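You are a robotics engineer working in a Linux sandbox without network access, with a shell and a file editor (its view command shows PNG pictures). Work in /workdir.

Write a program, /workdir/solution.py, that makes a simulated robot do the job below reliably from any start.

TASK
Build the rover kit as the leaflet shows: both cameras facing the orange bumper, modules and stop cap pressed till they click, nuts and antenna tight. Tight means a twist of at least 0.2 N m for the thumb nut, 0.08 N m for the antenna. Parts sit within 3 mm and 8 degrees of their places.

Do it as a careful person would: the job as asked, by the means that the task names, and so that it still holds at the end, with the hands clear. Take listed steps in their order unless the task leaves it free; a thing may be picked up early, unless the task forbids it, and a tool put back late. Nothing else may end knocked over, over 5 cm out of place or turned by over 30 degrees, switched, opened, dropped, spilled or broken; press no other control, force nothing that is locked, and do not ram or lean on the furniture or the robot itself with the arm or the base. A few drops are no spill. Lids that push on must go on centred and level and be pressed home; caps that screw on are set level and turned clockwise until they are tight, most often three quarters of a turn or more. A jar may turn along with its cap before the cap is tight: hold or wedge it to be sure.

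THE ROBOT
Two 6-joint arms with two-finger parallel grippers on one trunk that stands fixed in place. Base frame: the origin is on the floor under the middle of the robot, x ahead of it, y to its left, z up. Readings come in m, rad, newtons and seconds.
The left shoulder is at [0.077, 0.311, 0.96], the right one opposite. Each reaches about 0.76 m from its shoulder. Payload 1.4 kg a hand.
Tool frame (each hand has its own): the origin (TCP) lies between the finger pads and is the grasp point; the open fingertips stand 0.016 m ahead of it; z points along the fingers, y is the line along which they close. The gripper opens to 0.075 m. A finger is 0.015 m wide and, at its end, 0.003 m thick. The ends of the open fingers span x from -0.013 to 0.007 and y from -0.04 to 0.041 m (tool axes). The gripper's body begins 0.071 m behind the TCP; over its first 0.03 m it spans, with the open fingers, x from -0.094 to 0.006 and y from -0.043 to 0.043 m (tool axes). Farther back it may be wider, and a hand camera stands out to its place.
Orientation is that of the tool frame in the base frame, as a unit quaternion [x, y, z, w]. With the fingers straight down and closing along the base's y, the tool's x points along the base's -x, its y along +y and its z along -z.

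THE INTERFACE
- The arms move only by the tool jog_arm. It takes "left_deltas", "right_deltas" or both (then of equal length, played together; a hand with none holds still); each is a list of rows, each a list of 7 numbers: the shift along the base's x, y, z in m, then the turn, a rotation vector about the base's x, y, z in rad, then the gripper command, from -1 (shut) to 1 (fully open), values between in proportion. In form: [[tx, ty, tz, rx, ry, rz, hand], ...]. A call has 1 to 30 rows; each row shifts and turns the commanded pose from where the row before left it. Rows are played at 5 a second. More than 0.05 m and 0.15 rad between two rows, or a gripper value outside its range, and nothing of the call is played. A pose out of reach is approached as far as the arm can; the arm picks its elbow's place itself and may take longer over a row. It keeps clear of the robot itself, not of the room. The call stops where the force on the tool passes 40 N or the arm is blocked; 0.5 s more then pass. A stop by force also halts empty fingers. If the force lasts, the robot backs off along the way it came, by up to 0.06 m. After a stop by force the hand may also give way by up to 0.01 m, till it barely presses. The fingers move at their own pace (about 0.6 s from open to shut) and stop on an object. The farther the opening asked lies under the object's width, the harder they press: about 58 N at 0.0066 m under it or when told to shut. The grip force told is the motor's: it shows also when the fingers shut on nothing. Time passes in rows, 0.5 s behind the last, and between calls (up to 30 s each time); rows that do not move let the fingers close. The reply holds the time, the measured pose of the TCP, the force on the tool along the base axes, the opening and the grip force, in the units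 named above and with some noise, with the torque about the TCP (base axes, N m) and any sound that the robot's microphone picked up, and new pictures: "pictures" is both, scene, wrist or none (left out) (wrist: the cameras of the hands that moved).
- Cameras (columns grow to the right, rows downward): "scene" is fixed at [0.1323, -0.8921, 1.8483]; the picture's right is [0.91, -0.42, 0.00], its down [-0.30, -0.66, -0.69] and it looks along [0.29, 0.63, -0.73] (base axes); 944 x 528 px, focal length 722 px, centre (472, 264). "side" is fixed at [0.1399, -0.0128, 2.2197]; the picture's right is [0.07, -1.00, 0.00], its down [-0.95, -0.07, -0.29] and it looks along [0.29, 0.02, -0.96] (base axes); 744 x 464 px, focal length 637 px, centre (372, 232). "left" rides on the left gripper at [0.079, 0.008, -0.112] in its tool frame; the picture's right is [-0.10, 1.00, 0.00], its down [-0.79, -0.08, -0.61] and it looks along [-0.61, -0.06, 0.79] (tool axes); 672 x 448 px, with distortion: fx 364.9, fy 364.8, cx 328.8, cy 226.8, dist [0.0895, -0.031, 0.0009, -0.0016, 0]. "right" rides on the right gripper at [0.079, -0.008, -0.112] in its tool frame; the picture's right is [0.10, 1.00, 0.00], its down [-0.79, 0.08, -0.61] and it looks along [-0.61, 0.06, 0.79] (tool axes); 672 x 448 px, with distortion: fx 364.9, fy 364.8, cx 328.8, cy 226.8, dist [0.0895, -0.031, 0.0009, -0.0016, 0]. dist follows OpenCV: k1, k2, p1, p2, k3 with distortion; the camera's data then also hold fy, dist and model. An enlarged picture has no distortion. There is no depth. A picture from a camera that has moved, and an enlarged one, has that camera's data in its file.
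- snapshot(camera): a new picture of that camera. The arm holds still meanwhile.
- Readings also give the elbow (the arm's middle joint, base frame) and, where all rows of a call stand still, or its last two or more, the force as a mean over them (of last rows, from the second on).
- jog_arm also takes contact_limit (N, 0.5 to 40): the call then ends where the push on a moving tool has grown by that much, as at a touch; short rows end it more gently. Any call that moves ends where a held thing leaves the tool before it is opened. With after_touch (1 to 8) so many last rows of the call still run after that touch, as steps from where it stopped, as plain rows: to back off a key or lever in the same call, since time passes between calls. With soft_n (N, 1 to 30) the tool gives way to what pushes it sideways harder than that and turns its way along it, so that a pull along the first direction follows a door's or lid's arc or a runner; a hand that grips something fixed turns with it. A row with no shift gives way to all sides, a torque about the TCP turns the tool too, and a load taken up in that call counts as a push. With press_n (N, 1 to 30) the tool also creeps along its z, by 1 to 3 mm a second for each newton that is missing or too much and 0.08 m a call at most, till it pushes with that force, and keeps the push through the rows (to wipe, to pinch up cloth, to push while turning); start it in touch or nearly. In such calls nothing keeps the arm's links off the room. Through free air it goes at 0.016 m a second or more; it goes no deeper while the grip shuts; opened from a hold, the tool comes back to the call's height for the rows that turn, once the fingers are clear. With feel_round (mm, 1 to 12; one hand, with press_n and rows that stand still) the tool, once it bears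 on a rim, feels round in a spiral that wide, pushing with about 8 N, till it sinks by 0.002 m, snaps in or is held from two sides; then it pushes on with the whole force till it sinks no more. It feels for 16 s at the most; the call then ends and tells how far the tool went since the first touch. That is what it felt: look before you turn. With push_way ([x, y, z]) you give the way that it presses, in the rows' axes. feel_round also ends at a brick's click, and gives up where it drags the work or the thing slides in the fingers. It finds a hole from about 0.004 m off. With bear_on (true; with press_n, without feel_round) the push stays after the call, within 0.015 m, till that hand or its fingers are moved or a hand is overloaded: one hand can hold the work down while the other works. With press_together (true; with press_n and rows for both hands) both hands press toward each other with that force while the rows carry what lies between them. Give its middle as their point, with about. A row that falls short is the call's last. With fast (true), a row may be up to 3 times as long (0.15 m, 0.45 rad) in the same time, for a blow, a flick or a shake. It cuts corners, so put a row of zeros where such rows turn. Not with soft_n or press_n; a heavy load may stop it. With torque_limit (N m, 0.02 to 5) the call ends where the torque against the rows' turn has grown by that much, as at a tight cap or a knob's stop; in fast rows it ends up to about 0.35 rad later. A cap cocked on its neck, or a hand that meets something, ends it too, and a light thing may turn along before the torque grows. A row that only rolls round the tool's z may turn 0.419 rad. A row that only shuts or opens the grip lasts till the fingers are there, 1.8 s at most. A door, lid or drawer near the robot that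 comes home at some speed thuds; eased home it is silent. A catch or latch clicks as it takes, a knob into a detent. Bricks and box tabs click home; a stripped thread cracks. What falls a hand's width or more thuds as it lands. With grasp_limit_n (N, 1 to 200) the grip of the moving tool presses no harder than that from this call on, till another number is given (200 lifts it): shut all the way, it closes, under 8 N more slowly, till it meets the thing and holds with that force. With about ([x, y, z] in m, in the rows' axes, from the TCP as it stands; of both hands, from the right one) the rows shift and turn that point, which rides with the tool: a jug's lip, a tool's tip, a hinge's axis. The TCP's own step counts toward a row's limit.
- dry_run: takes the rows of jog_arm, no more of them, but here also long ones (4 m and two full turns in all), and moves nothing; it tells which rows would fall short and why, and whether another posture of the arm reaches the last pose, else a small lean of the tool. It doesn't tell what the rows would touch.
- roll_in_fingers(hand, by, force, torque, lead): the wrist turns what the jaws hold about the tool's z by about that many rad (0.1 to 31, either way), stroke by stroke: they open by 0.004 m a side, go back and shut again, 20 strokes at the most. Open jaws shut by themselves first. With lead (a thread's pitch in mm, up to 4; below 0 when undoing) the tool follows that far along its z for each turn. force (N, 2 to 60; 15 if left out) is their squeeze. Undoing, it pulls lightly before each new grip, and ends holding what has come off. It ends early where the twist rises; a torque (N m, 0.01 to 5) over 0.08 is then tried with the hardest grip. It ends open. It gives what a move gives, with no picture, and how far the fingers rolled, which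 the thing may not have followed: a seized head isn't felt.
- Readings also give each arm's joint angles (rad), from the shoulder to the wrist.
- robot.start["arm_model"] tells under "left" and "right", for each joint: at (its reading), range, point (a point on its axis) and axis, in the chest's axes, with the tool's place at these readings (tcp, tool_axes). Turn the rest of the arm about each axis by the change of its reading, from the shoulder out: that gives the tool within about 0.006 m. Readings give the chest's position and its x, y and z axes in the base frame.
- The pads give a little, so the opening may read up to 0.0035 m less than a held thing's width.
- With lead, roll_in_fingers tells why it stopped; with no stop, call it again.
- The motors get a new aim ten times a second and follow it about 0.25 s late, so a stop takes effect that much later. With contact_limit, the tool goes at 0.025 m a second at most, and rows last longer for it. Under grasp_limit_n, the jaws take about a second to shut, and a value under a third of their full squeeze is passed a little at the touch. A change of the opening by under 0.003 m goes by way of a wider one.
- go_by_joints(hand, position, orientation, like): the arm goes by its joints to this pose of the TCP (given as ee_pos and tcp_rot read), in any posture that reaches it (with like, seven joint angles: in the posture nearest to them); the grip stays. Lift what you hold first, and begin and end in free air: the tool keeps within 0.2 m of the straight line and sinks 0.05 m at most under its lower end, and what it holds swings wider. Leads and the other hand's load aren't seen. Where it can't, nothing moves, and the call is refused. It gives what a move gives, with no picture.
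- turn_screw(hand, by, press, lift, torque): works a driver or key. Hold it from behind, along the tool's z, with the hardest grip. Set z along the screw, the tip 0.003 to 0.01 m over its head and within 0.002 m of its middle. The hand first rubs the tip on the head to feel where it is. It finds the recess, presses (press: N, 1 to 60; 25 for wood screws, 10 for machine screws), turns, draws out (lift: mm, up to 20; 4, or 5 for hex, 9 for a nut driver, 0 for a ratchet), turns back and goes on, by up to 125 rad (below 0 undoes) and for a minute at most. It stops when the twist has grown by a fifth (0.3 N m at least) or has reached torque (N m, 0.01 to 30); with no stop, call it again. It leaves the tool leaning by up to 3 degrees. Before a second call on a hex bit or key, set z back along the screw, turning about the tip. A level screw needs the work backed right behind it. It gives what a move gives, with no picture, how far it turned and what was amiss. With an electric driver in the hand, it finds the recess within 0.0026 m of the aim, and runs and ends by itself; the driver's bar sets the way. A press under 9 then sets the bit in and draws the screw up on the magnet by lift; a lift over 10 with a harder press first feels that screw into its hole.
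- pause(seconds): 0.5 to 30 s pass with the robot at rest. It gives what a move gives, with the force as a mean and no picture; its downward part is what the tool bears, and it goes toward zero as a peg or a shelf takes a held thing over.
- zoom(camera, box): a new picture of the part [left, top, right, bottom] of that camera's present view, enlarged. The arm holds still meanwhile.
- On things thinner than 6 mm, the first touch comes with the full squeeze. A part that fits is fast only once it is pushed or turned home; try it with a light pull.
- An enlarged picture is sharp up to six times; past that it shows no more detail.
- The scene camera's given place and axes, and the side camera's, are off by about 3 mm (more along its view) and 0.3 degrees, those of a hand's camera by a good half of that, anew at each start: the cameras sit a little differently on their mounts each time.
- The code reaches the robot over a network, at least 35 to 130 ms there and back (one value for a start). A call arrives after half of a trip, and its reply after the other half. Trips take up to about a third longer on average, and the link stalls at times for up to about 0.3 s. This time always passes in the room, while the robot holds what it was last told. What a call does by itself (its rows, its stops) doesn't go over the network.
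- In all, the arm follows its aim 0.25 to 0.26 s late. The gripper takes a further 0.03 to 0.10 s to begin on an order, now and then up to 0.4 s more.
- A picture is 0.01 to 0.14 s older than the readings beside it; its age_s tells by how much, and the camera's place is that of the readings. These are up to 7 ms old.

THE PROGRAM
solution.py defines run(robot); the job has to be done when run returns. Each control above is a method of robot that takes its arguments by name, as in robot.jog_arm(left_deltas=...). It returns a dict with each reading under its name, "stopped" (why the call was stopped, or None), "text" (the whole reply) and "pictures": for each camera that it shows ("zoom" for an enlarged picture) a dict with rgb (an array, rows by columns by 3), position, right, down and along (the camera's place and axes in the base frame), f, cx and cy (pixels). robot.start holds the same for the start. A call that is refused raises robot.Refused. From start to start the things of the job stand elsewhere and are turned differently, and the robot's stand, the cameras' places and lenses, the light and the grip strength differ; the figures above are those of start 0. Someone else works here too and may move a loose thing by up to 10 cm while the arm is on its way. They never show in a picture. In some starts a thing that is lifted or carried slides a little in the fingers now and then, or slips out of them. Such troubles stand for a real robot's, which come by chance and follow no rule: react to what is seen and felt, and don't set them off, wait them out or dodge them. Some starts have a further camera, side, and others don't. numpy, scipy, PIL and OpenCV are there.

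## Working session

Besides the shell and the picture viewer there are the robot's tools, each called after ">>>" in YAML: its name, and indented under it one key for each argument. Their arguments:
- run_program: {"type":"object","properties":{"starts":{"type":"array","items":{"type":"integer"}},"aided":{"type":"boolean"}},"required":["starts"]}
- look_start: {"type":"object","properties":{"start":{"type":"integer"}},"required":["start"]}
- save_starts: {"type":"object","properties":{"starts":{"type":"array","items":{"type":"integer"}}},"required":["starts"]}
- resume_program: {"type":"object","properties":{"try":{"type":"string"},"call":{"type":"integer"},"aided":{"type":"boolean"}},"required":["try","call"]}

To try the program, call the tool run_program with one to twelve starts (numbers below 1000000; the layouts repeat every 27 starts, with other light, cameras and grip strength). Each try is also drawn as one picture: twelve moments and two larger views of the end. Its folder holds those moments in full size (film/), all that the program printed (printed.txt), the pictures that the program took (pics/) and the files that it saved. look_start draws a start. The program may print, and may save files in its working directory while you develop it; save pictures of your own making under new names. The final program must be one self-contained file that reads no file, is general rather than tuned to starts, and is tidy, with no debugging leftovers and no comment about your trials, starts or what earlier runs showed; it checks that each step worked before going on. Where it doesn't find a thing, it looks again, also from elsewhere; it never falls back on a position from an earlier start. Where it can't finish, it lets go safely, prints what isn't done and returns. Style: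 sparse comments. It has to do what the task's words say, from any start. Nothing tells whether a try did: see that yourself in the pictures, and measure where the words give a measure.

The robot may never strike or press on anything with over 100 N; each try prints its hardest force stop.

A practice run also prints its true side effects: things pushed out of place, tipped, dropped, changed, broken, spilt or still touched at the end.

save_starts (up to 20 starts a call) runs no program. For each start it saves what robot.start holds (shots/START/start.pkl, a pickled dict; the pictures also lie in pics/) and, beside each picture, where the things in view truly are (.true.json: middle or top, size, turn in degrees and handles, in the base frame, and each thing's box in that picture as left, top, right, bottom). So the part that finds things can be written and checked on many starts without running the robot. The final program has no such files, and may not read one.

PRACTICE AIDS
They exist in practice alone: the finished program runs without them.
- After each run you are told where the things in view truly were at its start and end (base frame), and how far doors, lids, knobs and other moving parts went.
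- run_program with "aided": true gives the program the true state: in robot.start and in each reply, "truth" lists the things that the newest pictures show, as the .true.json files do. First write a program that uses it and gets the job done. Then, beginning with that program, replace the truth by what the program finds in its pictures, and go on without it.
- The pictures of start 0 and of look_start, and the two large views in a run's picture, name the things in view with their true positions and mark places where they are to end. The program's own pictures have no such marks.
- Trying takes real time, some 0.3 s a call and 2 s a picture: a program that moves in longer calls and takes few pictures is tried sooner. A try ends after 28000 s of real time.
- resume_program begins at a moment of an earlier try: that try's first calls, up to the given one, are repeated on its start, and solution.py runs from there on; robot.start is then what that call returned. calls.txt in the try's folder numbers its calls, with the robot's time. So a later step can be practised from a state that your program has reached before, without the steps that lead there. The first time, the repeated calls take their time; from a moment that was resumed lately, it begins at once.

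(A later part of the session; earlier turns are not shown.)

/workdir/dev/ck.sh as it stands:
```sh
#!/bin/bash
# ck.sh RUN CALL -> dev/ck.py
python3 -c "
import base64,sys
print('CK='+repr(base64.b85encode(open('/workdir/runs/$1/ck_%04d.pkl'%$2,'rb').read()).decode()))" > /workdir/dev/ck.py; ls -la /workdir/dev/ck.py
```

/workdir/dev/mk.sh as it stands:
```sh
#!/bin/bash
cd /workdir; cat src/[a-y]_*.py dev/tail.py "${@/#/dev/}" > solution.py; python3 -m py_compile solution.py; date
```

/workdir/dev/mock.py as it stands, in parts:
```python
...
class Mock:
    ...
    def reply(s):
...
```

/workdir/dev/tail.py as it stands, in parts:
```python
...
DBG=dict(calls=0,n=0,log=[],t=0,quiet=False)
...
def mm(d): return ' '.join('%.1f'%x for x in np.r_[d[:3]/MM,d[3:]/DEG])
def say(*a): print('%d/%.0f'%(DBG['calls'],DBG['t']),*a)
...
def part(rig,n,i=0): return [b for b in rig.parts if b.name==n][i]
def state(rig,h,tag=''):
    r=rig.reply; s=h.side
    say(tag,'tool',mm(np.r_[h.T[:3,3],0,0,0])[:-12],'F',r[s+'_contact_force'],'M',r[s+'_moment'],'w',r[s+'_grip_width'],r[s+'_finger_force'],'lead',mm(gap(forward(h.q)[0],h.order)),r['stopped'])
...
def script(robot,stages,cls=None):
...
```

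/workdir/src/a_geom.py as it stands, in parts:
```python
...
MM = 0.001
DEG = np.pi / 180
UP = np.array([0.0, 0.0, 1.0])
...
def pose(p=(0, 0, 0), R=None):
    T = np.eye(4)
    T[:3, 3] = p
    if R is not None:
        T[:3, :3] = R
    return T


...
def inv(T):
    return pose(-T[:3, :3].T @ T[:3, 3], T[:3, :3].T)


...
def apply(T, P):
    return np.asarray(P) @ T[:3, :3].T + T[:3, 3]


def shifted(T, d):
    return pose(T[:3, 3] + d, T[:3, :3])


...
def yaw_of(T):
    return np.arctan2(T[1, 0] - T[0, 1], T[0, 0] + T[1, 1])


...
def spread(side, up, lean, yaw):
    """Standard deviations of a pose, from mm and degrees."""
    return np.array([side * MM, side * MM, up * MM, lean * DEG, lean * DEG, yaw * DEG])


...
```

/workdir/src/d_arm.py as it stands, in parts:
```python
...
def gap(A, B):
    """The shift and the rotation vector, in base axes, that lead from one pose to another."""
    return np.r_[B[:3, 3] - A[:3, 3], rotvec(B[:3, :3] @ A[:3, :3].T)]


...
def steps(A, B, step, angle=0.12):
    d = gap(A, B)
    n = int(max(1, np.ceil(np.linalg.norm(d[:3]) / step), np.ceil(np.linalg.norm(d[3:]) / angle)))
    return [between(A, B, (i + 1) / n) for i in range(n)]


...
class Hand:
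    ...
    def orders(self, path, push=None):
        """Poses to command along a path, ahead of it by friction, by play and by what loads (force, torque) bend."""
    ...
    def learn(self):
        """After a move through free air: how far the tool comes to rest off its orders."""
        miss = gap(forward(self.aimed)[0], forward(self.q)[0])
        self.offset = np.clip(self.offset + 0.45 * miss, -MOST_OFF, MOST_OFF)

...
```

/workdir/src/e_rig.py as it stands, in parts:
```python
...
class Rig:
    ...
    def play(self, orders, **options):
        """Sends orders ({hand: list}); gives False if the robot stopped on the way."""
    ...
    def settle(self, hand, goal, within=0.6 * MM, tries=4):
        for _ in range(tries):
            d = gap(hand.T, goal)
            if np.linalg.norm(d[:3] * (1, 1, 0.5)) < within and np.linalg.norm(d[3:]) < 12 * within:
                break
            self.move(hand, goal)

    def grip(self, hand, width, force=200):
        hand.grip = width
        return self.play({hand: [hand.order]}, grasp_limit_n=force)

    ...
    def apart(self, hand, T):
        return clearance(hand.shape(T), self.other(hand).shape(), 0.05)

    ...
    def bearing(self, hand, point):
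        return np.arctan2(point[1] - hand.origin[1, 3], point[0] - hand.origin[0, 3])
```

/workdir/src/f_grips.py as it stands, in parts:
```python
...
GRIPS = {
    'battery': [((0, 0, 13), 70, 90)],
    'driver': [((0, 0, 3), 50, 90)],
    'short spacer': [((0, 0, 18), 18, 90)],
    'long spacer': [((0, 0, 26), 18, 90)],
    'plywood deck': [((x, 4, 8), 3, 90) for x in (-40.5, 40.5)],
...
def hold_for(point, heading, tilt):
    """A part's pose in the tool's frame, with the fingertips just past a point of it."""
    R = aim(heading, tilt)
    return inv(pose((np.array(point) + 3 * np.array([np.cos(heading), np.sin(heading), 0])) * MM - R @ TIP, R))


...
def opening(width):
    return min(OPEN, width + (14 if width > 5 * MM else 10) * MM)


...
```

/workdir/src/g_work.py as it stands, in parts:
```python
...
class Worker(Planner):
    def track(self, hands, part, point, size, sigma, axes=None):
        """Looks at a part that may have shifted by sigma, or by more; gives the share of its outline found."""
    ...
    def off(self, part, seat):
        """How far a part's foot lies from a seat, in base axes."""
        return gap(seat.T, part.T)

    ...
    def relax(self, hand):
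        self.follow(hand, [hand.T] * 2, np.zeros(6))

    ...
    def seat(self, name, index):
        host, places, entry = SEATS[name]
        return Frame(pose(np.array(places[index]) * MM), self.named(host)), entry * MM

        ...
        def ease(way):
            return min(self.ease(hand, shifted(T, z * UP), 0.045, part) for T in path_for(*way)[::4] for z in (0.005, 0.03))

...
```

```bash
cd /workdir/runs; for s in 0 3 7; do echo == $s; awk '/checkpoint thread/,0' 014_start$s/printed.txt | grep -v '^ *$' | grep -vE '^(left|chest)' | cut -c1-175; done
```

```text
== 0
31/65 ==== checkpoint thread
31/65 swing -4.700218511907153 55.29978148809284 44.005437178510505
32/67     r move n 5 err 0.5 -0.4 -1.6 -0.1 0.2 0.0 w 24.0
34/67   track v[33, 34] x1 base 0.76/234 nut 0.74/104 | moved -3.1 0.3 -1.6 -0.0 0.6 -0.0 | off -2.8 -0.2 18.7 -0.1 0.8 0.0
35/69     r move n 1 err -0.6 -0.4 -2.2 -0.2 0.3 -0.0 w 24.0
37/69   track v[36, 37] x1 base 0.75/238 nut 0.74/104 | moved -0.5 -0.1 -0.2 -0.2 0.1 -0.0 | off -1.2 -0.6 17.6 -0.4 0.4 -0.1
38/71     r move n 1 err 0.0 -0.6 -0.3 -0.1 0.1 -0.1 w 24.0
39/74     r move n 14 err -0.3 -0.7 -6.8 -0.2 0.7 -0.2 push [ 0.   0.  -1.5] F [2.1, 1.6, -0.2] w 23.6
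41/74   track v[40, 41] x1 base 0.78/244 nut 0.77/103 | moved 0.1 0.5 0.8 0.1 -0.1 -0.0 | off -0.5 -0.3 7.0 -0.2 0.6 -0.2
42/78     r move n 11 err 0.5 1.0 -1.7 0.2 -0.1 0.6 push [ 0.   0.  -1.5] F [-8.7, -6.1, -1.9] w 23.6
42/78 first tool 625.1 -31.4 911.2 F [-8.7, -6.1, -1.9] M [0.05, 0.01, 0.11] w 0.0236 57.5 lead -4.5 -1.6 -8.1 -0.9 1.7 -0.5 None
44/78   track v[43, 44] x1 base 0.82/78 nut 0.78/93 | moved -0.7 -0.8 1.4 -0.1 0.3 0.0 | off -0.1 0.3 6.7 -0.0 0.3 -59.3
45/79     r move n 2 err 0.8 0.6 0.1 0.0 -0.0 0.0 push [0. 0. 0.] F [-1.3, -2.1, -0.3] w 23.6
46/80     r grip w 33.1 0.0
48/80   track v[47, 48] x1 base 0.82/67 nut 0.76/100 | moved -0.1 0.0 0.5 -0.2 0.2 -0.0 | off -0.2 0.3 7.2 -0.3 0.4 -59.3
48/80 swing -14.697098215505958 65.30290178449404 48.0
49/88 lag 0.2 -0.6 -4.9 -0.2 0.3 0.1
49/88 stroke 0 tool 624.2 -30.9 907.7 F [4.6, 3.4, 1.0] M [0.01, 0.1, 0.09] w 0.0257 7.4 lead -2.3 1.1 -1.4 -0.3 0.5 0.1 None
49/88 time: 88.3
right_ee_pos: [0.6208, -0.0256, 0.9121]
right_tcp_rot: [0.08, 0.907, -0.062, 0.409]
right_contact_force: [4.6, 3.4, 1.0]
right_moment: [0.01, 0.1, 0.09]
right_grip_width: 0.0257
right_finger_force: 7.4
right_joint angles: [0.569, 1.162, 0.0, 0.457, 0.853, 2.147, 0.541]
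right_elbow: [0.2797, -0.1595, 1.0637]
right joints allow a turn about the tool's z of: [1.396, 0.0]
51/88   track v[50, 51] x1 base 0.80/66 nut 0.78/85 | moved -0.1 -0.2 -0.4 -0.1 -0.3 0.0 | off -0.3 0.0 6.7 -0.3 0.1 -59.3
52/95 lag 0.7 0.7 -2.9 0.1 -0.1 0.6
52/95 stroke 1 tool 624.6 -29.7 909.2 F [-4.5, -4.9, -0.7] M [0.03, 0.0, 0.09] w 0.0238 7.8 lead -3.6 1.5 -3.4 -0.5 0.9 -0.2 None
54/95   track v[53, 54] x2 base 0.79/66 nut 0.76/89 | moved 0.4 0.0 -0.6 0.0 0.2 0.0 | off 0.1 0.1 6.1 -0.4 0.2 -59.3
55/103 lag 0.6 -1.8 -5.7 -0.3 0.4 0.2
55/103 stroke 2 tool 624.6 -32.2 905.9 F [-7.1, -6.2, -0.3] M [0.17, -0.11, 0.07] w 0.0249 6.5 lead -2.9 2.6 -0.6 -0.1 0.4 -0.0 None
57/103   track v[56, 57] x1 base 0.77/68 nut 0.78/77 | moved 0.2 -0.1 -0.3 0.1 -0.0 -0.0 | off 0.3 -0.0 5.8 -0.3 0.3 -59.3
58/110 lag 0.6 0.1 -0.8 0.1 0.0 0.4
58/110 stroke 3 tool 624.6 -30.3 910.4 F [5.9, 1.1, 0.1] M [-0.04, 0.1, 0.09] w 0.0258 7.2 lead -3.5 2.0 -5.5 -0.5 0.8 -0.1 None
60/110   track v[59, 60] x1 base 0.76/67 nut 0.80/98 | moved -0.6 -0.0 0.0 -0.1 -0.1 0.0 | off -0.3 -0.0 5.8 -0.4 0.1 -59.3
61/118 lag 0.1 -2.4 -1.6 -0.3 0.2 0.3
61/118 stroke 4 tool 624.1 -32.8 909.6 F [-7.1, -6.3, -0.6] M [0.06, -0.05, 0.13] w 0.0251 6.8 lead -2.5 3.2 -4.6 -0.2 0.6 -0.1 None
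63/118   track v[62, 63] x1 base 0.40/65 nut 0.79/92 | moved -0.1 -0.8 -0.5 0.0 0.1 -0.0 | off -0.3 -0.8 5.4 -0.4 0.2 -59.3
64/126 lag 1.1 -2.2 2.1 -0.3 -0.4 -0.1
64/126 stroke 5 tool 625.1 -32.6 912.9 F [-6.1, -6.1, 1.3] M [0.07, -0.06, 0.07] w 0.0236 9.3 lead -3.3 2.7 -8.4 -0.1 1.2 0.3 None
66/126   track v[65, 66] x1 base 0.65/64 nut 0.79/106 | moved -0.0 0.8 -0.1 -0.3 -0.0 -0.0 | off -0.3 0.0 5.3 -0.6 0.0 -59.3
67/133 lag 1.3 0.4 2.2 0.1 -0.5 0.2
67/133 stroke 6 tool 625.2 -30.0 912.9 F [6.3, 2.2, -0.9] M [-0.04, 0.06, 0.1] w 0.0249 6.5 lead -4.3 1.9 -8.5 -0.6 1.3 0.2 None
69/133   track v[68, 69] x1 base 0.68/64 nut 0.79/105 | moved -0.1 0.2 -0.1 -0.1 0.1 -0.0 | off -0.4 0.2 5.1 -0.8 0.1 -59.3
70/140 lag 1.1 -2.9 2.7 -0.4 -0.1 -0.1
70/140 stroke 7 tool 624.9 -33.3 913.2 F [6.4, 3.1, 2.2] M [-0.03, 0.13, 0.07] w 0.0256 5.1 lead -3.3 3.5 -8.9 -0.0 0.9 0.3 None
72/140   track v[71, 72] x1 base 0.66/66 nut 0.77/102 | moved -0.1 -0.1 -0.1 0.0 -0.3 -0.0 | off -0.5 0.1 5.1 -0.7 -0.2 -59.3
73/148 lag 0.1 0.3 -2.5 -0.2 0.4 0.3
73/148 stroke 8 tool 624.0 -30.1 908.0 F [-6.2, -6.3, 0.0] M [0.09, -0.08, 0.1] w 0.0253 6.8 lead -3.3 2.1 -3.8 -0.2 0.4 0.1 None
75/148   track v[74, 75] x1 base 0.68/64 nut 0.80/93 | moved 0.0 0.0 -0.6 0.4 0.2 -0.0 | off -0.4 0.2 4.5 -0.4 0.2 -59.3
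76/155 lag 0.2 -1.9 -2.3 -0.4 0.5 -0.1
76/155 stroke 9 tool 624.0 -32.4 907.6 F [-5.6, -5.4, -0.8] M [0.12, -0.12, 0.13] w 0.0236 9.1 lead -3.0 3.7 -3.9 -0.1 0.3 0.4 None
78/155   track v[77, 78] x1 base 0.68/67 nut 0.78/89 | moved -0.3 -0.0 -0.2 0.0 -0.0 -0.0 | off -0.6 0.1 4.3 -0.4 0.2 -59.3
79/162 lag 1.9 -1.0 3.4 -0.2 -0.3 -0.1
79/162 stroke 10 tool 625.7 -31.5 913.1 F [6.5, 4.3, 2.3] M [-0.02, 0.13, 0.08] w 0.025 7.3 lead -5.1 3.5 -9.6 -0.2 1.1 0.5 None
81/162   track v[80, 81] x1 base 0.69/67 nut 0.78/107 | moved 0.1 0.1 -0.0 0.0 -0.1 -0.0 | off -0.5 0.2 4.3 -0.3 0.1 -59.3
82/170 lag 1.2 -1.5 3.2 -0.1 -0.1 0.1
82/170 stroke 11 tool 624.9 -32.0 912.9 F [1.6, 0.1, -0.2] M [0.06, -0.04, 0.08] w 0.0253 7.3 lead -4.3 3.8 -9.4 -0.3 0.9 0.3 None
84/170   track v[83, 84] x1 base 0.70/66 nut 0.78/109 | moved -0.0 -0.2 -0.5 0.0 -0.1 -0.0 | off -0.6 0.1 3.8 -0.2 0.0 -59.3
85/177 lag -0.3 -0.8 -1.2 -0.2 0.5 0.3
85/177 stroke 12 tool 623.4 -31.4 908.1 F [-2.7, -3.9, 0.4] M [-0.01, -0.05, 0.06] w 0.0252 6.7 lead -3.0 3.5 -5.0 -0.2 0.3 0.1 None
87/177   track v[86, 87] x1 base 0.75/65 nut 0.81/92 | moved -0.0 0.1 -0.2 0.1 0.0 -0.0 | off -0.6 0.2 3.6 -0.2 0.1 -59.3
88/184 lag 0.3 -1.6 -1.5 -0.2 0.2 0.1
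88/184 stroke 13 tool 623.9 -32.1 907.6 F [-6.1, -6.0, 0.9] M [0.0, -0.05, 0.07] w 0.0237 9.5 lead -3.2 3.6 -4.7 -0.2 0.6 0.2 None
90/184   track v[89, 90] x1 base 0.73/64 nut 0.78/91 | moved -0.0 -0.0 -0.2 -0.2 -0.1 -0.0 | off -0.5 0.1 3.4 -0.4 -0.1 -59.3
91/192 lag 2.8 -1.0 4.5 -0.2 -0.6 -0.1
91/192 stroke 14 tool 626.5 -31.6 913.4 F [-5.6, -6.0, -0.2] M [0.03, -0.04, 0.08] w 0.024 11.1 lead -6.1 3.7 -10.8 -0.3 1.4 0.5 None
93/192   track v[92, 93] x1 base 0.76/64 nut 0.78/112 | moved 0.2 -0.1 -0.3 0.2 -0.3 0.0 | off -0.3 0.0 3.1 -0.1 -0.2 -59.3
94/199 lag 2.3 -3.1 5.9 -0.6 -0.4 -0.2
94/199 stroke 15 tool 626.0 -33.7 914.4 F [6.9, 3.9, 2.5] M [-0.04, 0.14, 0.09] w 0.0254 7.4 lead -4.5 3.7 -12.1 0.1 1.2 0.4 None
96/199   track v[95, 96] x1 base 0.76/66 nut 0.77/110 | moved 0.1 -0.1 -0.1 -0.2 -0.2 -0.0 | off -0.2 -0.0 3.1 -0.1 -0.4 -59.3
96/199 ==== checkpoint x
96/199 wall {'jog_arm': 249, 'zoom': 97} cpu 38
== 3
33/68 ==== checkpoint thread
33/68 swing 14.856740802066506 54.8567408020665 48.065977172646306
34/70     r move n 5 err -2.9 -0.0 -2.5 -0.6 0.3 0.1 w 24.6
36/70   track v[35, 36] x1 base 0.76/163 nut 0.77/93 | moved 6.2 0.5 10.0 -0.0 -1.7 -0.3 | off 3.2 0.1 29.5 -0.6 -1.4 -0.2
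37/72     r move n 2 err 1.1 0.4 -0.2 0.0 -0.4 -0.1 w 24.6
39/72   track v[38, 39] x1 base 0.75/218 nut 0.67/96 | moved -3.6 -0.1 -5.1 -0.3 0.6 0.0 | off -2.5 -0.0 14.8 -0.3 0.2 -0.1
40/74     r move n 2 err 0.8 0.3 0.8 0.2 0.1 0.2 w 24.6
42/74   track v[41, 42] x1 base 0.78/196 nut 0.78/96 | moved -0.3 -1.0 0.8 0.2 -0.3 -0.2 | off 0.4 -0.6 21.7 0.4 -0.2 0.1
43/76     r move n 1 err 1.2 0.1 -6.4 -0.2 0.4 0.0 w 24.6
44/77     r move n 2 err 1.2 0.6 2.0 0.1 -0.5 0.2 w 24.6
45/78     r move n 1 err -0.5 -0.1 1.3 0.1 -0.1 0.1 w 24.6
46/81     r move n 15 err 0.4 0.2 0.4 0.1 0.2 0.1 push [ 0.   0.  -1.5] F [5.3, 1.8, 3.3] w 24.6
48/81   track v[47, 48] x1 base 0.79/219 nut 0.77/96 | moved -1.3 0.8 0.4 0.2 -0.2 0.0 | off -1.0 0.9 13.8 0.2 0.0 0.1
49/85     r move n 7 err 0.4 -0.4 -7.7 -0.0 0.6 0.4 push [ 0.   0.  -1.5] F [-7.8, -4.6, -3.0] w 24.6
49/85 first tool 632.1 -33.2 912.8 F [-7.8, -4.6, -3.0] M [0.06, -0.4, 0.08] w 0.0246 59.9 lead -6.1 -0.9 -2.1 -0.7 1.2 -0.5 None
51/85   track v[50, 51] x1 base 0.69/75 nut 0.75/100 | moved -0.3 0.2 0.8 0.0 -0.3 -0.0 | off -0.2 -0.2 6.8 -0.1 0.3 -39.7
52/86     r move n 2 err 0.7 0.4 -0.3 -0.0 0.1 -0.0 push [0. 0. 0.] F [0.4, -0.8, -0.1] w 24.6
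53/87     r grip w 33.8 0.1
55/87   track v[54, 55] x1 base 0.81/66 nut 0.75/107 | moved 0.3 0.0 -0.0 0.0 -0.2 -0.0 | off 0.1 -0.2 6.8 -0.0 0.2 -39.7
55/87 swing 14.895788580183803 64.8957885801838 52.0
56/95 lag -0.9 0.4 7.6 -0.0 -0.1 0.1
56/95 stroke 0 tool 630.8 -33.1 919.3 F [-4.7, -2.9, 0.5] M [0.07, -0.05, 0.07] w 0.0 16.5 lead -3.1 -0.1 -13.7 -0.4 1.3 -0.2 None
56/95 time: 95.0
right_ee_pos: [0.6332, -0.0358, 0.9161]
right_tcp_rot: [-0.146, 0.893, 0.054, 0.422]
right_contact_force: [-4.7, -2.9, 0.5]
right_moment: [0.07, -0.05, 0.07]
right_grip_width: 0.0
right_finger_force: 16.5
right_joint angles: [0.463, 0.888, 0.0, 1.012, 0.368, 1.705, 0.075]
right_elbow: [0.2597, -0.1982, 1.1263]
right joints allow a turn about the tool's z of: [1.92, -0.524]
58/95   track v[57, 58] x1 base 0.81/63 nut 0.76/122 | moved -0.1 0.0 -0.3 0.0 0.1 0.0 | off -0.0 -0.1 6.5 -0.0 0.3 -39.7
59/102 lag 2.0 1.7 5.7 0.3 -1.0 0.1
59/102 stroke 1 tool 633.6 -31.9 917.2 F [-7.7, -5.0, -0.9] M [0.11, -0.14, 0.1] w 0.0235 13.3 lead -6.4 -0.7 -11.8 -0.8 2.1 -0.1 None
61/102   track v[60, 61] x1 base 0.80/63 nut 0.78/111 | moved -0.0 0.0 0.2 -0.3 -0.0 0.0 | off -0.0 -0.1 6.7 -0.3 0.1 -39.6
62/109 lag -0.4 0.7 7.3 0.2 -0.3 -0.0
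62/109 stroke 2 tool 631.3 -32.8 918.9 F [-7.3, -4.7, -0.5] M [0.04, -0.07, 0.11] w 0.0001 23.1 lead -4.0 0.5 -13.4 -0.7 1.4 -0.0 None
64/109   track v[63, 64] x1 base 0.81/65 nut 0.75/123 | moved 0.1 -0.1 -0.3 0.0 0.2 0.0 | off 0.1 -0.2 6.3 -0.4 0.3 -39.6
65/119 lag 0.7 -0.5 7.6 0.1 -0.8 -0.4
65/119 stroke 3 tool 632.3 -34.1 918.8 F [-6.9, -4.7, 0.6] M [0.05, -0.09, 0.08] w 0.0001 30.3 lead -4.9 1.2 -13.6 -0.5 1.9 0.3 None
67/119   track v[66, 67] x1 base 0.80/65 nut 0.77/119 | moved 0.3 -0.2 0.3 0.2 0.2 -0.0 | off 0.3 -0.3 6.6 -0.3 0.6 -39.7
68/130 lag 0.2 0.6 7.7 -0.1 -0.8 -0.0
68/130 stroke 4 tool 631.9 -32.9 919.3 F [-5.4, -4.0, 0.8] M [0.03, -0.03, 0.08] w 0.0001 31.9 lead -5.0 1.1 -13.9 -0.3 1.9 0.1 None
70/130   track v[69, 70] x1 base 0.78/64 nut 0.75/125 | moved 0.0 -0.1 0.4 0.4 0.0 -0.0 | off 0.4 -0.4 7.0 0.1 0.7 -39.7
71/140 lag 0.6 1.5 7.4 -0.1 -0.7 0.1
71/140 stroke 5 tool 632.3 -32.1 919.3 F [-9.8, -5.9, -0.3] M [0.01, -0.1, 0.11] w 0.0001 31.5 lead -5.8 1.2 -13.5 -0.4 1.9 -0.0 None
73/140   track v[72, 73] x1 base 0.79/64 nut 0.75/123 | moved 0.2 0.3 0.2 -0.1 0.2 0.0 | off 0.5 -0.1 7.2 -0.1 0.9 -39.7
74/147 lag 2.0 1.6 12.0 0.7 -1.7 -0.1
74/147 stroke 6 tool 633.6 -32.0 924.1 F [1.1, 0.4, 0.6] M [0.03, 0.0, 0.05] w 0.0001 6.3 lead -6.3 -1.0 -18.0 -1.1 2.9 0.0 None
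76/147   track v[75, 76] x1 base 0.55/65 nut 0.70/125 | moved 0.7 -0.4 0.0 0.2 0.0 -0.0 | off 1.2 -0.5 7.2 0.1 1.0 -39.7
77/155 lag 2.5 4.0 10.9 0.7 -1.3 0.4
77/155 stroke 7 tool 634.2 -29.5 923.1 F [-8.8, -5.0, -0.2] M [0.03, -0.09, 0.1] w 0.0001 7.9 lead -7.0 -3.0 -17.0 -1.1 2.4 -0.4 None
79/155   track v[78, 79] x1 base 0.58/65 nut 0.76/121 | moved 0.6 -0.3 -0.0 -0.2 -0.2 0.0 | off 1.8 -0.8 7.2 -0.1 0.7 -39.7
80/163 lag 1.0 2.0 7.8 0.2 -0.8 0.4
80/163 stroke 8 tool 632.7 -31.6 919.9 F [-3.8, -2.4, -0.1] M [0.06, -0.08, 0.09] w 0.0001 8.4 lead -6.2 0.7 -13.9 -0.6 2.0 -0.3 None
82/163   track v[81, 82] x1 base 0.79/65 nut 0.75/125 | moved -0.7 0.7 0.1 0.2 0.1 -0.0 | off 1.0 -0.2 7.3 0.0 0.8 -39.7
83/170 lag 2.2 2.5 11.4 0.7 -1.6 0.3
83/170 stroke 9 tool 633.9 -31.1 923.6 F [-3.7, -2.8, 0.9] M [0.06, -0.07, 0.07] w 0.0001 6.9 lead -6.4 -2.2 -17.4 -1.2 2.7 -0.4 None
85/170   track v[84, 85] x1 base 0.60/66 nut 0.76/121 | moved 0.5 -0.6 -0.1 -0.1 -0.2 -0.0 | off 1.6 -0.7 7.2 -0.0 0.6 -39.7
86/177 lag 4.4 2.3 2.0 0.3 -1.2 0.3
86/177 stroke 10 tool 636.0 -31.3 914.1 F [9.7, 3.8, -0.5] M [-0.12, 0.01, 0.08] w 0.0249 11.9 lead -9.6 0.2 -8.2 -0.8 2.4 -0.2 None
88/177   track v[87, 88] x1 base 0.64/67 nut 0.69/116 | moved -0.7 -0.3 0.0 -0.4 0.2 0.0 | off 0.9 -1.0 7.2 -0.5 0.6 -39.7
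89/183 lag 5.3 1.4 7.9 0.4 -2.0 0.1
89/183 stroke 11 tool 636.9 -32.2 920.0 F [-2.2, -2.3, 0.3] M [-0.05, -0.05, 0.08] w 0.0235 14.0 lead -10.0 0.1 -13.9 -0.8 3.1 -0.1 None
91/183   track v[90, 91] x1 base 0.79/63 nut 0.73/114 | moved -0.4 0.6 -0.4 0.1 -0.1 -0.0 | off 0.6 -0.4 6.8 -0.4 0.6 -39.7
92/189 lag 5.4 2.7 9.0 0.7 -2.0 0.2
92/189 stroke 12 tool 637.0 -30.8 920.7 F [4.7, 1.3, 0.5] M [-0.13, -0.07, 0.04] w 0.0235 15.5 lead -10.7 -0.1 -15.0 -1.1 3.2 -0.1 None
94/189   track v[93, 94] x1 base 0.81/64 nut 0.76/117 | moved -0.1 0.3 0.2 0.2 -0.2 -0.0 | off 0.4 -0.2 7.0 -0.1 0.5 -39.7
95/196 lag 4.0 2.2 8.1 0.5 -1.8 0.4
95/196 stroke 13 tool 635.7 -31.3 920.1 F [-7.6, -4.5, 0.6] M [-0.01, -0.12, 0.14] w 0.0235 15.3 lead -9.0 -0.2 -14.2 -1.0 2.9 -0.3 None
97/196   track v[96, 97] x1 base 0.82/62 nut 0.77/118 | moved 0.1 -0.1 -0.2 0.0 -0.0 -0.0 | off 0.5 -0.3 6.8 -0.1 0.4 -39.7
98/202 lag 5.2 1.5 5.4 0.5 -1.9 -0.1
98/202 stroke 14 tool 636.9 -32.1 917.1 F [8.4, 2.4, 0.4] M [-0.12, -0.06, 0.08] w 0.0236 14.4 lead -10.0 -0.1 -11.4 -0.9 3.0 0.1 None
100/202   track v[99, 100] x1 base 0.82/65 nut 0.76/119 | moved -0.1 0.0 -0.1 -0.2 0.3 0.0 | off 0.3 -0.2 6.7 -0.4 0.6 -39.7
101/210 lag 0.9 4.1 12.1 1.2 -1.8 0.3
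101/210 stroke 15 tool 632.6 -29.5 923.7 F [0.1, 0.4, 1.1] M [0.03, -0.08, 0.1] w 0.0 1.0 lead -5.1 -3.9 -18.2 -1.7 3.0 -0.4 None
103/210   track v[102, 103] x1 base 0.57/64 nut 0.67/121 | moved 1.0 -0.7 -0.4 0.3 -0.1 -0.0 | off 1.3 -0.9 6.2 -0.1 0.6 -39.7
103/210 ==== checkpoint x
103/210 wall {'jog_arm': 269, 'zoom': 107} cpu 35
== 7
32/62 ==== checkpoint thread
32/62 swing -9.627439356378842 60.37256064362115 44.43924226548675
33/64     r move n 6 err -3.3 -2.1 -4.3 -0.2 -0.4 -0.3 w 24.8
35/64   track v[34, 35] x1 base 0.78/243 nut 0.79/102 | moved -1.3 -1.0 -0.7 -0.5 -0.3 0.1 | off -4.5 -3.2 17.0 -0.7 -0.8 -0.3
36/66     r move n 2 err -5.3 -2.2 -3.9 -0.2 0.1 -0.3 w 24.8
38/66   track v[37, 38] x1 base 0.79/241 nut 0.78/102 | moved -1.1 -0.7 -1.8 -0.1 0.2 0.2 | off -6.4 -3.0 14.2 -0.3 0.3 -0.2
39/68     r move n 2 err -4.0 -1.0 0.9 0.2 -0.3 0.0 w 24.8
40/69     r move n 1 err -5.5 -1.5 -1.2 0.0 0.2 0.0 w 24.8
41/70     r move n 2 err -3.5 -1.1 -2.3 0.1 -0.2 0.1 w 24.8
42/73     r move n 15 err -3.1 -2.0 1.5 0.1 -0.5 0.2 push [ 0.   0.  -1.5] F [2.7, 1.0, 3.3] w 24.8
44/73   track v[43, 44] x1 base 0.80/234 nut 0.79/103 | moved -0.5 -0.7 -0.6 -0.1 0.1 0.1 | off -3.5 -2.7 13.9 0.0 -0.4 0.2
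45/77     r move n 13 err 0.5 -1.5 -6.1 -0.2 0.6 0.6 push [ 0.   0.  -1.5] F [1.7, 0.7, -1.1] w 24.8
45/77 first tool 624.7 -32.8 913.6 F [1.7, 0.7, -1.1] M [-0.22, 0.19, -0.03] w 0.0248 49.7 lead -5.0 -0.2 -4.0 -0.5 1.2 -0.5 None
47/77   track v[46, 47] x1 base 0.83/73 nut 0.78/119 | moved -0.5 1.4 -0.8 0.1 0.1 0.2 | off -0.2 -0.1 7.0 -0.5 0.5 -69.2
48/79     r move n 2 err 0.3 -0.1 0.4 -0.0 -0.0 -0.0 push [0. 0. 0.] F [0.5, 0.0, 0.9] w 24.8
49/80     r grip w 33.6 0.0
51/80   track v[50, 51] x1 base 0.82/67 nut 0.79/128 | moved 0.0 -0.0 -0.2 0.0 -0.1 0.0 | off -0.1 -0.1 6.8 -0.4 0.4 -69.2
51/80 swing -19.618193688554385 70.38180631144562 52.0
52/88 lag 1.0 0.0 1.6 0.1 0.2 0.3
52/88 stroke 0 tool 621.0 -29.9 913.3 F [5.7, 3.4, 2.1] M [0.11, 0.15, 0.04] w 0.0243 50.3 lead -3.1 -0.7 -7.8 -0.6 0.8 -0.2 None
52/88 time: 87.8
right_ee_pos: [0.6165, -0.0272, 0.9155]
right_tcp_rot: [0.109, 0.89, -0.091, 0.433]
right_contact_force: [5.7, 3.4, 2.1]
right_moment: [0.11, 0.15, 0.04]
right_grip_width: 0.0243
right_finger_force: 50.3
right_joint angles: [0.595, 1.119, 0.0, 0.559, 0.798, 2.258, 0.593]
right_elbow: [0.2721, -0.1535, 1.075]
right joints allow a turn about the tool's z of: [1.396, -0.175]
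54/88   track v[53, 54] x1 base 0.83/66 nut 0.79/115 | moved -0.0 0.2 -0.5 0.0 0.0 0.0 | off -0.2 0.0 6.3 -0.4 0.4 -69.2
55/95 lag 0.8 0.1 0.2 0.1 0.3 0.3
55/95 stroke 1 tool 620.8 -29.9 911.4 F [-8.1, -5.9, 0.5] M [0.04, -0.06, 0.13] w 0.0241 49.9 lead -3.0 -0.3 -6.4 -0.6 0.7 -0.2 None
57/95   track v[56, 57] x1 base 0.80/63 nut 0.76/116 | moved -0.0 0.1 -0.6 -0.0 0.0 0.0 | off -0.2 0.2 5.7 -0.4 0.4 -69.2
58/102 lag 0.9 -0.0 1.2 0.1 0.3 0.1
58/102 stroke 2 tool 620.9 -30.0 911.8 F [-8.4, -6.1, -0.4] M [0.0, -0.22, 0.08] w 0.024 49.7 lead -3.5 0.5 -7.4 -0.6 0.7 0.1 None
60/102   track v[59, 60] x1 base 0.83/65 nut 0.78/117 | moved 0.1 -0.2 -0.4 0.0 0.2 -0.0 | off -0.1 -0.1 5.4 -0.5 0.6 -69.2
61/109 lag 0.6 -0.3 1.4 -0.1 0.3 0.2
61/109 stroke 3 tool 620.6 -30.2 911.6 F [-8.6, -7.1, -0.5] M [-0.01, -0.13, 0.12] w 0.0239 50.7 lead -2.7 -0.2 -7.6 -0.5 0.7 -0.1 None
63/109   track v[62, 63] x1 base 0.83/65 nut 0.79/116 | moved 0.0 -0.0 -0.3 -0.1 0.2 0.0 | off -0.0 -0.1 5.0 -0.7 0.8 -69.2
64/117 lag -0.0 0.5 0.3 0.1 0.4 0.7
64/117 stroke 4 tool 620.0 -29.5 910.2 F [-8.4, -6.8, 0.0] M [0.07, 0.04, 0.06] w 0.0235 49.9 lead -2.4 -0.3 -6.5 -0.6 0.6 -0.5 None
66/117   track v[65, 66] x1 base 0.83/63 nut 0.79/116 | moved -0.2 0.2 -0.1 0.1 0.0 -0.0 | off -0.2 0.0 4.9 -0.6 0.8 -69.2
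67/124 lag 0.1 -0.1 0.1 0.0 0.4 0.6
67/124 stroke 5 tool 620.1 -30.0 909.8 F [-7.4, -6.3, -0.2] M [0.01, -0.01, 0.1] w 0.0234 49.8 lead -2.5 0.1 -6.3 -0.6 0.6 -0.4 None
69/124   track v[68, 69] x1 base 0.83/64 nut 0.80/107 | moved 0.1 -0.1 -0.2 0.0 0.1 0.0 | off -0.1 -0.0 4.6 -0.6 0.9 -69.2
70/131 lag 0.7 -0.2 1.4 -0.0 0.3 0.3
70/131 stroke 6 tool 620.7 -30.1 910.9 F [-4.9, -4.9, -0.1] M [0.02, -0.02, 0.08] w 0.0233 50.6 lead -3.2 0.5 -7.6 -0.5 0.7 -0.1 None
72/131   track v[71, 72] x1 base 0.83/63 nut 0.79/112 | moved -0.1 0.0 -0.2 -0.0 -0.1 0.0 | off -0.2 -0.0 4.5 -0.6 0.8 -69.2
73/138 lag 1.2 -0.4 2.1 0.1 0.3 0.2
73/138 stroke 7 tool 621.2 -30.3 911.4 F [3.1, 1.6, -0.5] M [-0.03, -0.1, 0.01] w 0.0232 49.6 lead -4.5 2.2 -8.3 -0.6 0.7 0.1 None
75/138   track v[74, 75] x1 base 0.83/66 nut 0.80/111 | moved -0.1 0.1 -0.2 0.0 -0.1 -0.0 | off -0.3 0.1 4.3 -0.5 0.8 -69.2
76/145 lag 0.5 -0.4 1.9 0.1 0.5 0.1
76/145 stroke 8 tool 620.5 -30.3 911.0 F [-5.6, -4.6, -0.3] M [0.13, -0.02, 0.05] w 0.0228 49.8 lead -2.6 -0.1 -8.0 -0.6 0.5 0.0 None
78/145   track v[77, 78] x1 base 0.83/64 nut 0.80/108 | moved 0.1 -0.1 -0.6 -0.1 0.1 0.0 | off -0.2 -0.0 3.7 -0.6 0.8 -69.2
79/152 lag 0.9 0.4 0.8 0.1 0.3 0.3
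79/152 stroke 9 tool 620.9 -29.6 909.4 F [-6.9, -7.0, -0.4] M [-0.01, -0.08, 0.12] w 0.0228 50.1 lead -3.4 -0.1 -7.0 -0.7 0.7 -0.1 None
81/152   track v[80, 81] x1 base 0.83/65 nut 0.80/112 | moved 0.0 0.1 -0.3 -0.1 0.1 0.0 | off -0.2 0.1 3.4 -0.7 0.8 -69.2
82/160 lag 0.6 -0.4 2.6 -0.1 0.2 0.3
82/160 stroke 10 tool 620.7 -30.4 910.9 F [8.0, 6.3, 2.7] M [0.16, 0.3, 0.06] w 0.0228 49.7 lead -2.8 -0.1 -8.8 -0.5 0.7 -0.2 None
84/160   track v[83, 84] x1 base 0.83/65 nut 0.79/110 | moved -0.1 -0.1 -0.1 0.0 -0.2 0.0 | off -0.3 0.0 3.3 -0.6 0.7 -69.2
85/167 lag 0.5 0.2 1.0 0.0 0.4 0.1
85/167 stroke 11 tool 620.5 -29.8 909.3 F [-8.2, -6.7, -0.1] M [0.21, -0.29, 0.09] w 0.0228 49.7 lead -3.0 0.0 -7.2 -0.6 0.6 0.1 None
87/167   track v[86, 87] x1 base 0.83/63 nut 0.81/109 | moved 0.1 0.1 -0.5 -0.0 0.2 0.0 | off -0.2 0.1 2.8 -0.8 0.9 -69.2
88/174 lag 0.7 -0.1 0.9 0.1 0.4 0.1
88/174 stroke 12 tool 620.7 -30.0 908.6 F [-8.6, -6.5, 0.4] M [0.22, -0.14, 0.11] w 0.0228 49.8 lead -3.0 0.0 -7.1 -0.6 0.6 0.1 None
90/174   track v[89, 90] x1 base 0.82/64 nut 0.80/109 | moved 0.0 -0.1 -0.2 0.1 -0.1 -0.0 | off -0.2 -0.0 2.6 -0.7 0.9 -69.2
91/181 lag 0.5 0.6 1.2 0.1 0.3 0.5
91/181 stroke 13 tool 620.6 -29.3 908.7 F [-6.5, -6.5, -0.9] M [0.1, -0.05, 0.07] w 0.0228 49.9 lead -3.4 0.3 -7.4 -0.6 0.6 -0.2 None
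93/181   track v[92, 93] x1 base 0.82/64 nut 0.79/111 | moved -0.1 0.1 -0.3 0.1 -0.1 -0.0 | off -0.2 0.1 2.3 -0.5 0.9 -69.2
94/188 lag 0.6 -0.4 1.8 0.1 0.4 0.3
94/188 stroke 14 tool 620.6 -30.4 909.0 F [0.5, -1.2, 0.7] M [0.1, 0.3, 0.11] w 0.0228 50.2 lead -3.1 0.7 -8.0 -0.6 0.6 -0.1 None
96/188   track v[95, 96] x1 base 0.83/65 nut 0.79/108 | moved 0.1 -0.1 -0.4 -0.1 -0.2 -0.0 | off -0.2 -0.0 1.9 -0.5 0.6 -69.2
97/196 lag 1.0 0.5 1.1 0.1 0.4 0.3
97/196 stroke 15 tool 621.0 -29.4 907.9 F [-7.9, -6.9, 0.1] M [-0.02, -0.17, 0.11] w 0.0228 49.7 lead -4.0 0.8 -7.3 -0.6 0.6 -0.0 None
99/196   track v[98, 99] x1 base 0.82/64 nut 0.79/111 | moved 0.1 0.0 -0.4 0.1 0.1 -0.0 | off -0.1 -0.0 1.5 -0.4 0.8 -69.2
99/196 ==== checkpoint x
99/196 wall {'jog_arm': 259, 'zoom': 94} cpu 36
```

```bash
cd /workdir; cat > dev/e11.py <<'E'
def tool_at(part,T,heading,tilt):
    return pose(T[:3,3])@inv(hold_for(GRIPS[part.name][0][0],heading,tilt))
def swing(rig,hand,part,T,tilts):
    best=(0,0,0)
    wide=opening(GRIPS[part.name][0][1]*MM)
    for tilt in tilts:
        hs=rig.bearing(hand,T[:3,3])+np.radians(np.arange(-90,91,5)); run=[]
        for h in hs:
            G=tool_at(part,T,h,tilt)
            run=run+[h] if rig.ease(hand,G,wide,part,0.5)>0.5 and rig.apart(hand,G)>0.02 else []
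            if run and run[-1]-run[0]>best[1]-best[0]+0.01: best=(run[0],run[-1],tilt)
        say(tilt/DEG,np.array(best)/DEG)
    return best
def thread(rig):
    R=rig.right; b=part(rig,'nut',0); seat,entry=rig.seat('nut',1); DBG['seat']=seat
    def see():
        rig.track(rig.hands,b,apply(b.T,b.model.middle),0.09,spread(0.5,1,1,0))
    rig.relax(R); rig.grip(R,0.038); see()
    lo,hi,tilt=swing(rig,R,b,seat.T,np.radians([44,48,52,56,60]))
    n=int((hi-lo)/0.14)+1; forces=[15]*8+[10,10,15,20,25]
    for k,f in enumerate(forces):
        T=shifted(seat.T,rig.off(b,seat)[2]*UP)
        arc=[tool_at(b,T,h,tilt) for h in np.linspace(hi,lo,n+1)]
        rig.play({R:[0.038]+R.orders(steps(R.T,arc[-1],0.005)[:-1]+arc[::-1][1:])}); R.learn(); say('back',mm(gap(arc[0],R.T)))
        rig.settle(R,arc[0],1.5*MM,3)
        rig.play({R:[0.0]+R.orders(arc[1:],np.array([0,0,-0.5,0,0,0]))},grasp_limit_n=f); say('lag',mm(gap(arc[-1],R.T)))
        F,M=(np.array(rig.reply['right_'+x]) for x in('contact_force','moment')); state(rig,R,'stroke %d f %d Maxis %.3f'%(k,f,M[2]+np.cross(R.T[:3,3]-T[:3,3],F)[2]))
        see(); say('base',mm(np.r_[part(rig,'base').T[:3,3],0,0,yaw_of(part(rig,'base').T)]))
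STAGES=[('x',thread),('y',lambda r:0)]
def run(robot): script(robot,STAGES)
E
dev/ck.sh 014_start7 99; dev/mk.sh ck.py e11.py
```

```text
-rw-r--r-- 1 agent agent 253349 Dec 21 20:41 /workdir/dev/ck.py
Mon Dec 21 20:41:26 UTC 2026
```

>>> resume_program:
  try: "014_start7"
  call: 99

```text
start 7: the program ran to its end; ended at 323 s after 62 calls; force stops 0; side effects: rv nut0 is still touched; picture: runs/015_start7/film.png
truly, at the start (base frame, m): rover base middle [0.628, 0.05, 0.82], turned -88.0 degrees; short spacer middle [0.459, 0.208, 0.766], turned -89.0 degrees; long spacer middle [0.462, 0.074, 0.773], turned -89.0 degrees; short spacer middle [0.46, 0.163, 0.766], turned -89.0 degrees; long spacer middle [0.463, 0.029, 0.773], turned -89.0 degrees; short spacer middle [0.461, 0.119, 0.766], turned -89.0 degrees; long spacer middle [0.463, -0.016, 0.773], turned -89.0 degrees; plywood deck middle [0.668, 0.268, 0.764], turned -94.0 degrees; top deck middle [0.669, -0.18, 0.767], turned -100.0 degrees; rover battery middle [0.5, 0.301, 0.753], turned -74.0 degrees; rover computer middle [0.662, 0.432, 0.753], turned -111.0 degrees; camera mast middle [0.465, -0.114, 0.799], turned -89.0 degrees; motor driver middle [0.555, 0.434, 0.752], turned -63.0 degrees; stereo camera middle [0.473, -0.207, 0.753], turned -105.0 degrees; thumb nut middle [0.432, -0.307, 0.748], turned 179.0 degrees; thumb nut middle [0.665, -0.329, 0.748], turned 160.0 degrees
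truly, at the end (base frame, m): rover base middle [0.599, 0.039, 0.82], turned -58.0 degrees; short spacer middle [0.459, 0.208, 0.766], turned -89.0 degrees; long spacer middle [0.462, 0.074, 0.773], turned -89.0 degrees; short spacer middle [0.46, 0.163, 0.766], turned -89.0 degrees; long spacer middle [0.463, 0.029, 0.773], turned -89.0 degrees; short spacer middle [0.461, 0.119, 0.766], turned -89.0 degrees; long spacer middle [0.463, -0.016, 0.773], turned -89.0 degrees; plywood deck middle [0.668, 0.268, 0.764], turned -94.0 degrees; top deck middle [0.669, -0.18, 0.767], turned -100.0 degrees; rover battery middle [0.5, 0.301, 0.753], turned -74.0 degrees; rover computer middle [0.662, 0.432, 0.753], turned -111.0 degrees; camera mast middle [0.465, -0.114, 0.799], turned -89.0 degrees; motor driver middle [0.555, 0.434, 0.752], turned -63.0 degrees; stereo camera middle [0.473, -0.207, 0.753], turned -105.0 degrees; thumb nut middle [0.62, -0.036, 0.894], turned -133.0 degrees; thumb nut middle [0.665, -0.329, 0.748], turned 160.0 degrees

152/307 back 1.7 0.7 1.0 -0.2 -0.2 0.0
153/308     r move n 1 err 0.8 -1.9 -0.4 0.1 -0.1 -0.2 w 38.1
154/309     r move n 1 err 0.4 -1.1 0.4 -0.1 0.1 -0.0 w 38.1
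155/314 lag 2.4 -3.5 -2.3 0.1 0.7 0.3
155/314 stroke 11 f 20 Maxis 0.182 tool 621.6 -32.6 901.1 F [-0.6, -3.8, 0.4] M [-0.04, 0.07, 0.17] w 0.0242 18.3 lead -5.7 4.5 -4.3 -0.1 0.1 -0.4 None
157/314   track v[156, 157] x1 base 0.82/59 nut 0.80/83 | moved -0.0 -0.0 0.0 0.2 0.3 -0.0 | off -0.1 0.0 -0.9 -1.0 0.9 -133.2
157/314 base 601.3 41.7 740.0 0.0 0.0 -55.5
158/318 back 1.1 -0.3 0.4 -0.0 -0.0 0.0
159/322 lag 0.2 -4.2 -1.3 -0.1 1.1 0.5
159/322 stroke 12 f 25 Maxis 0.244 tool 619.4 -33.3 902.1 F [-1.9, -3.0, 0.0] M [0.03, 0.02, 0.23] w 0.0235 22.8 lead -3.3 5.0 -5.5 0.1 -0.3 -0.6 None
161/322   track v[160, 161] x1 base 0.66/67 nut 0.73/95 | moved -0.1 0.1 -0.3 0.1 0.0 0.0 | off -0.2 0.1 -1.1 -1.0 0.9 -133.2
161/322 base 601.3 41.7 740.0 0.0 0.0 -55.5
161/322 ==== checkpoint y
161/322 wall {'jog_arm': 101, 'zoom': 35} cpu 13
```

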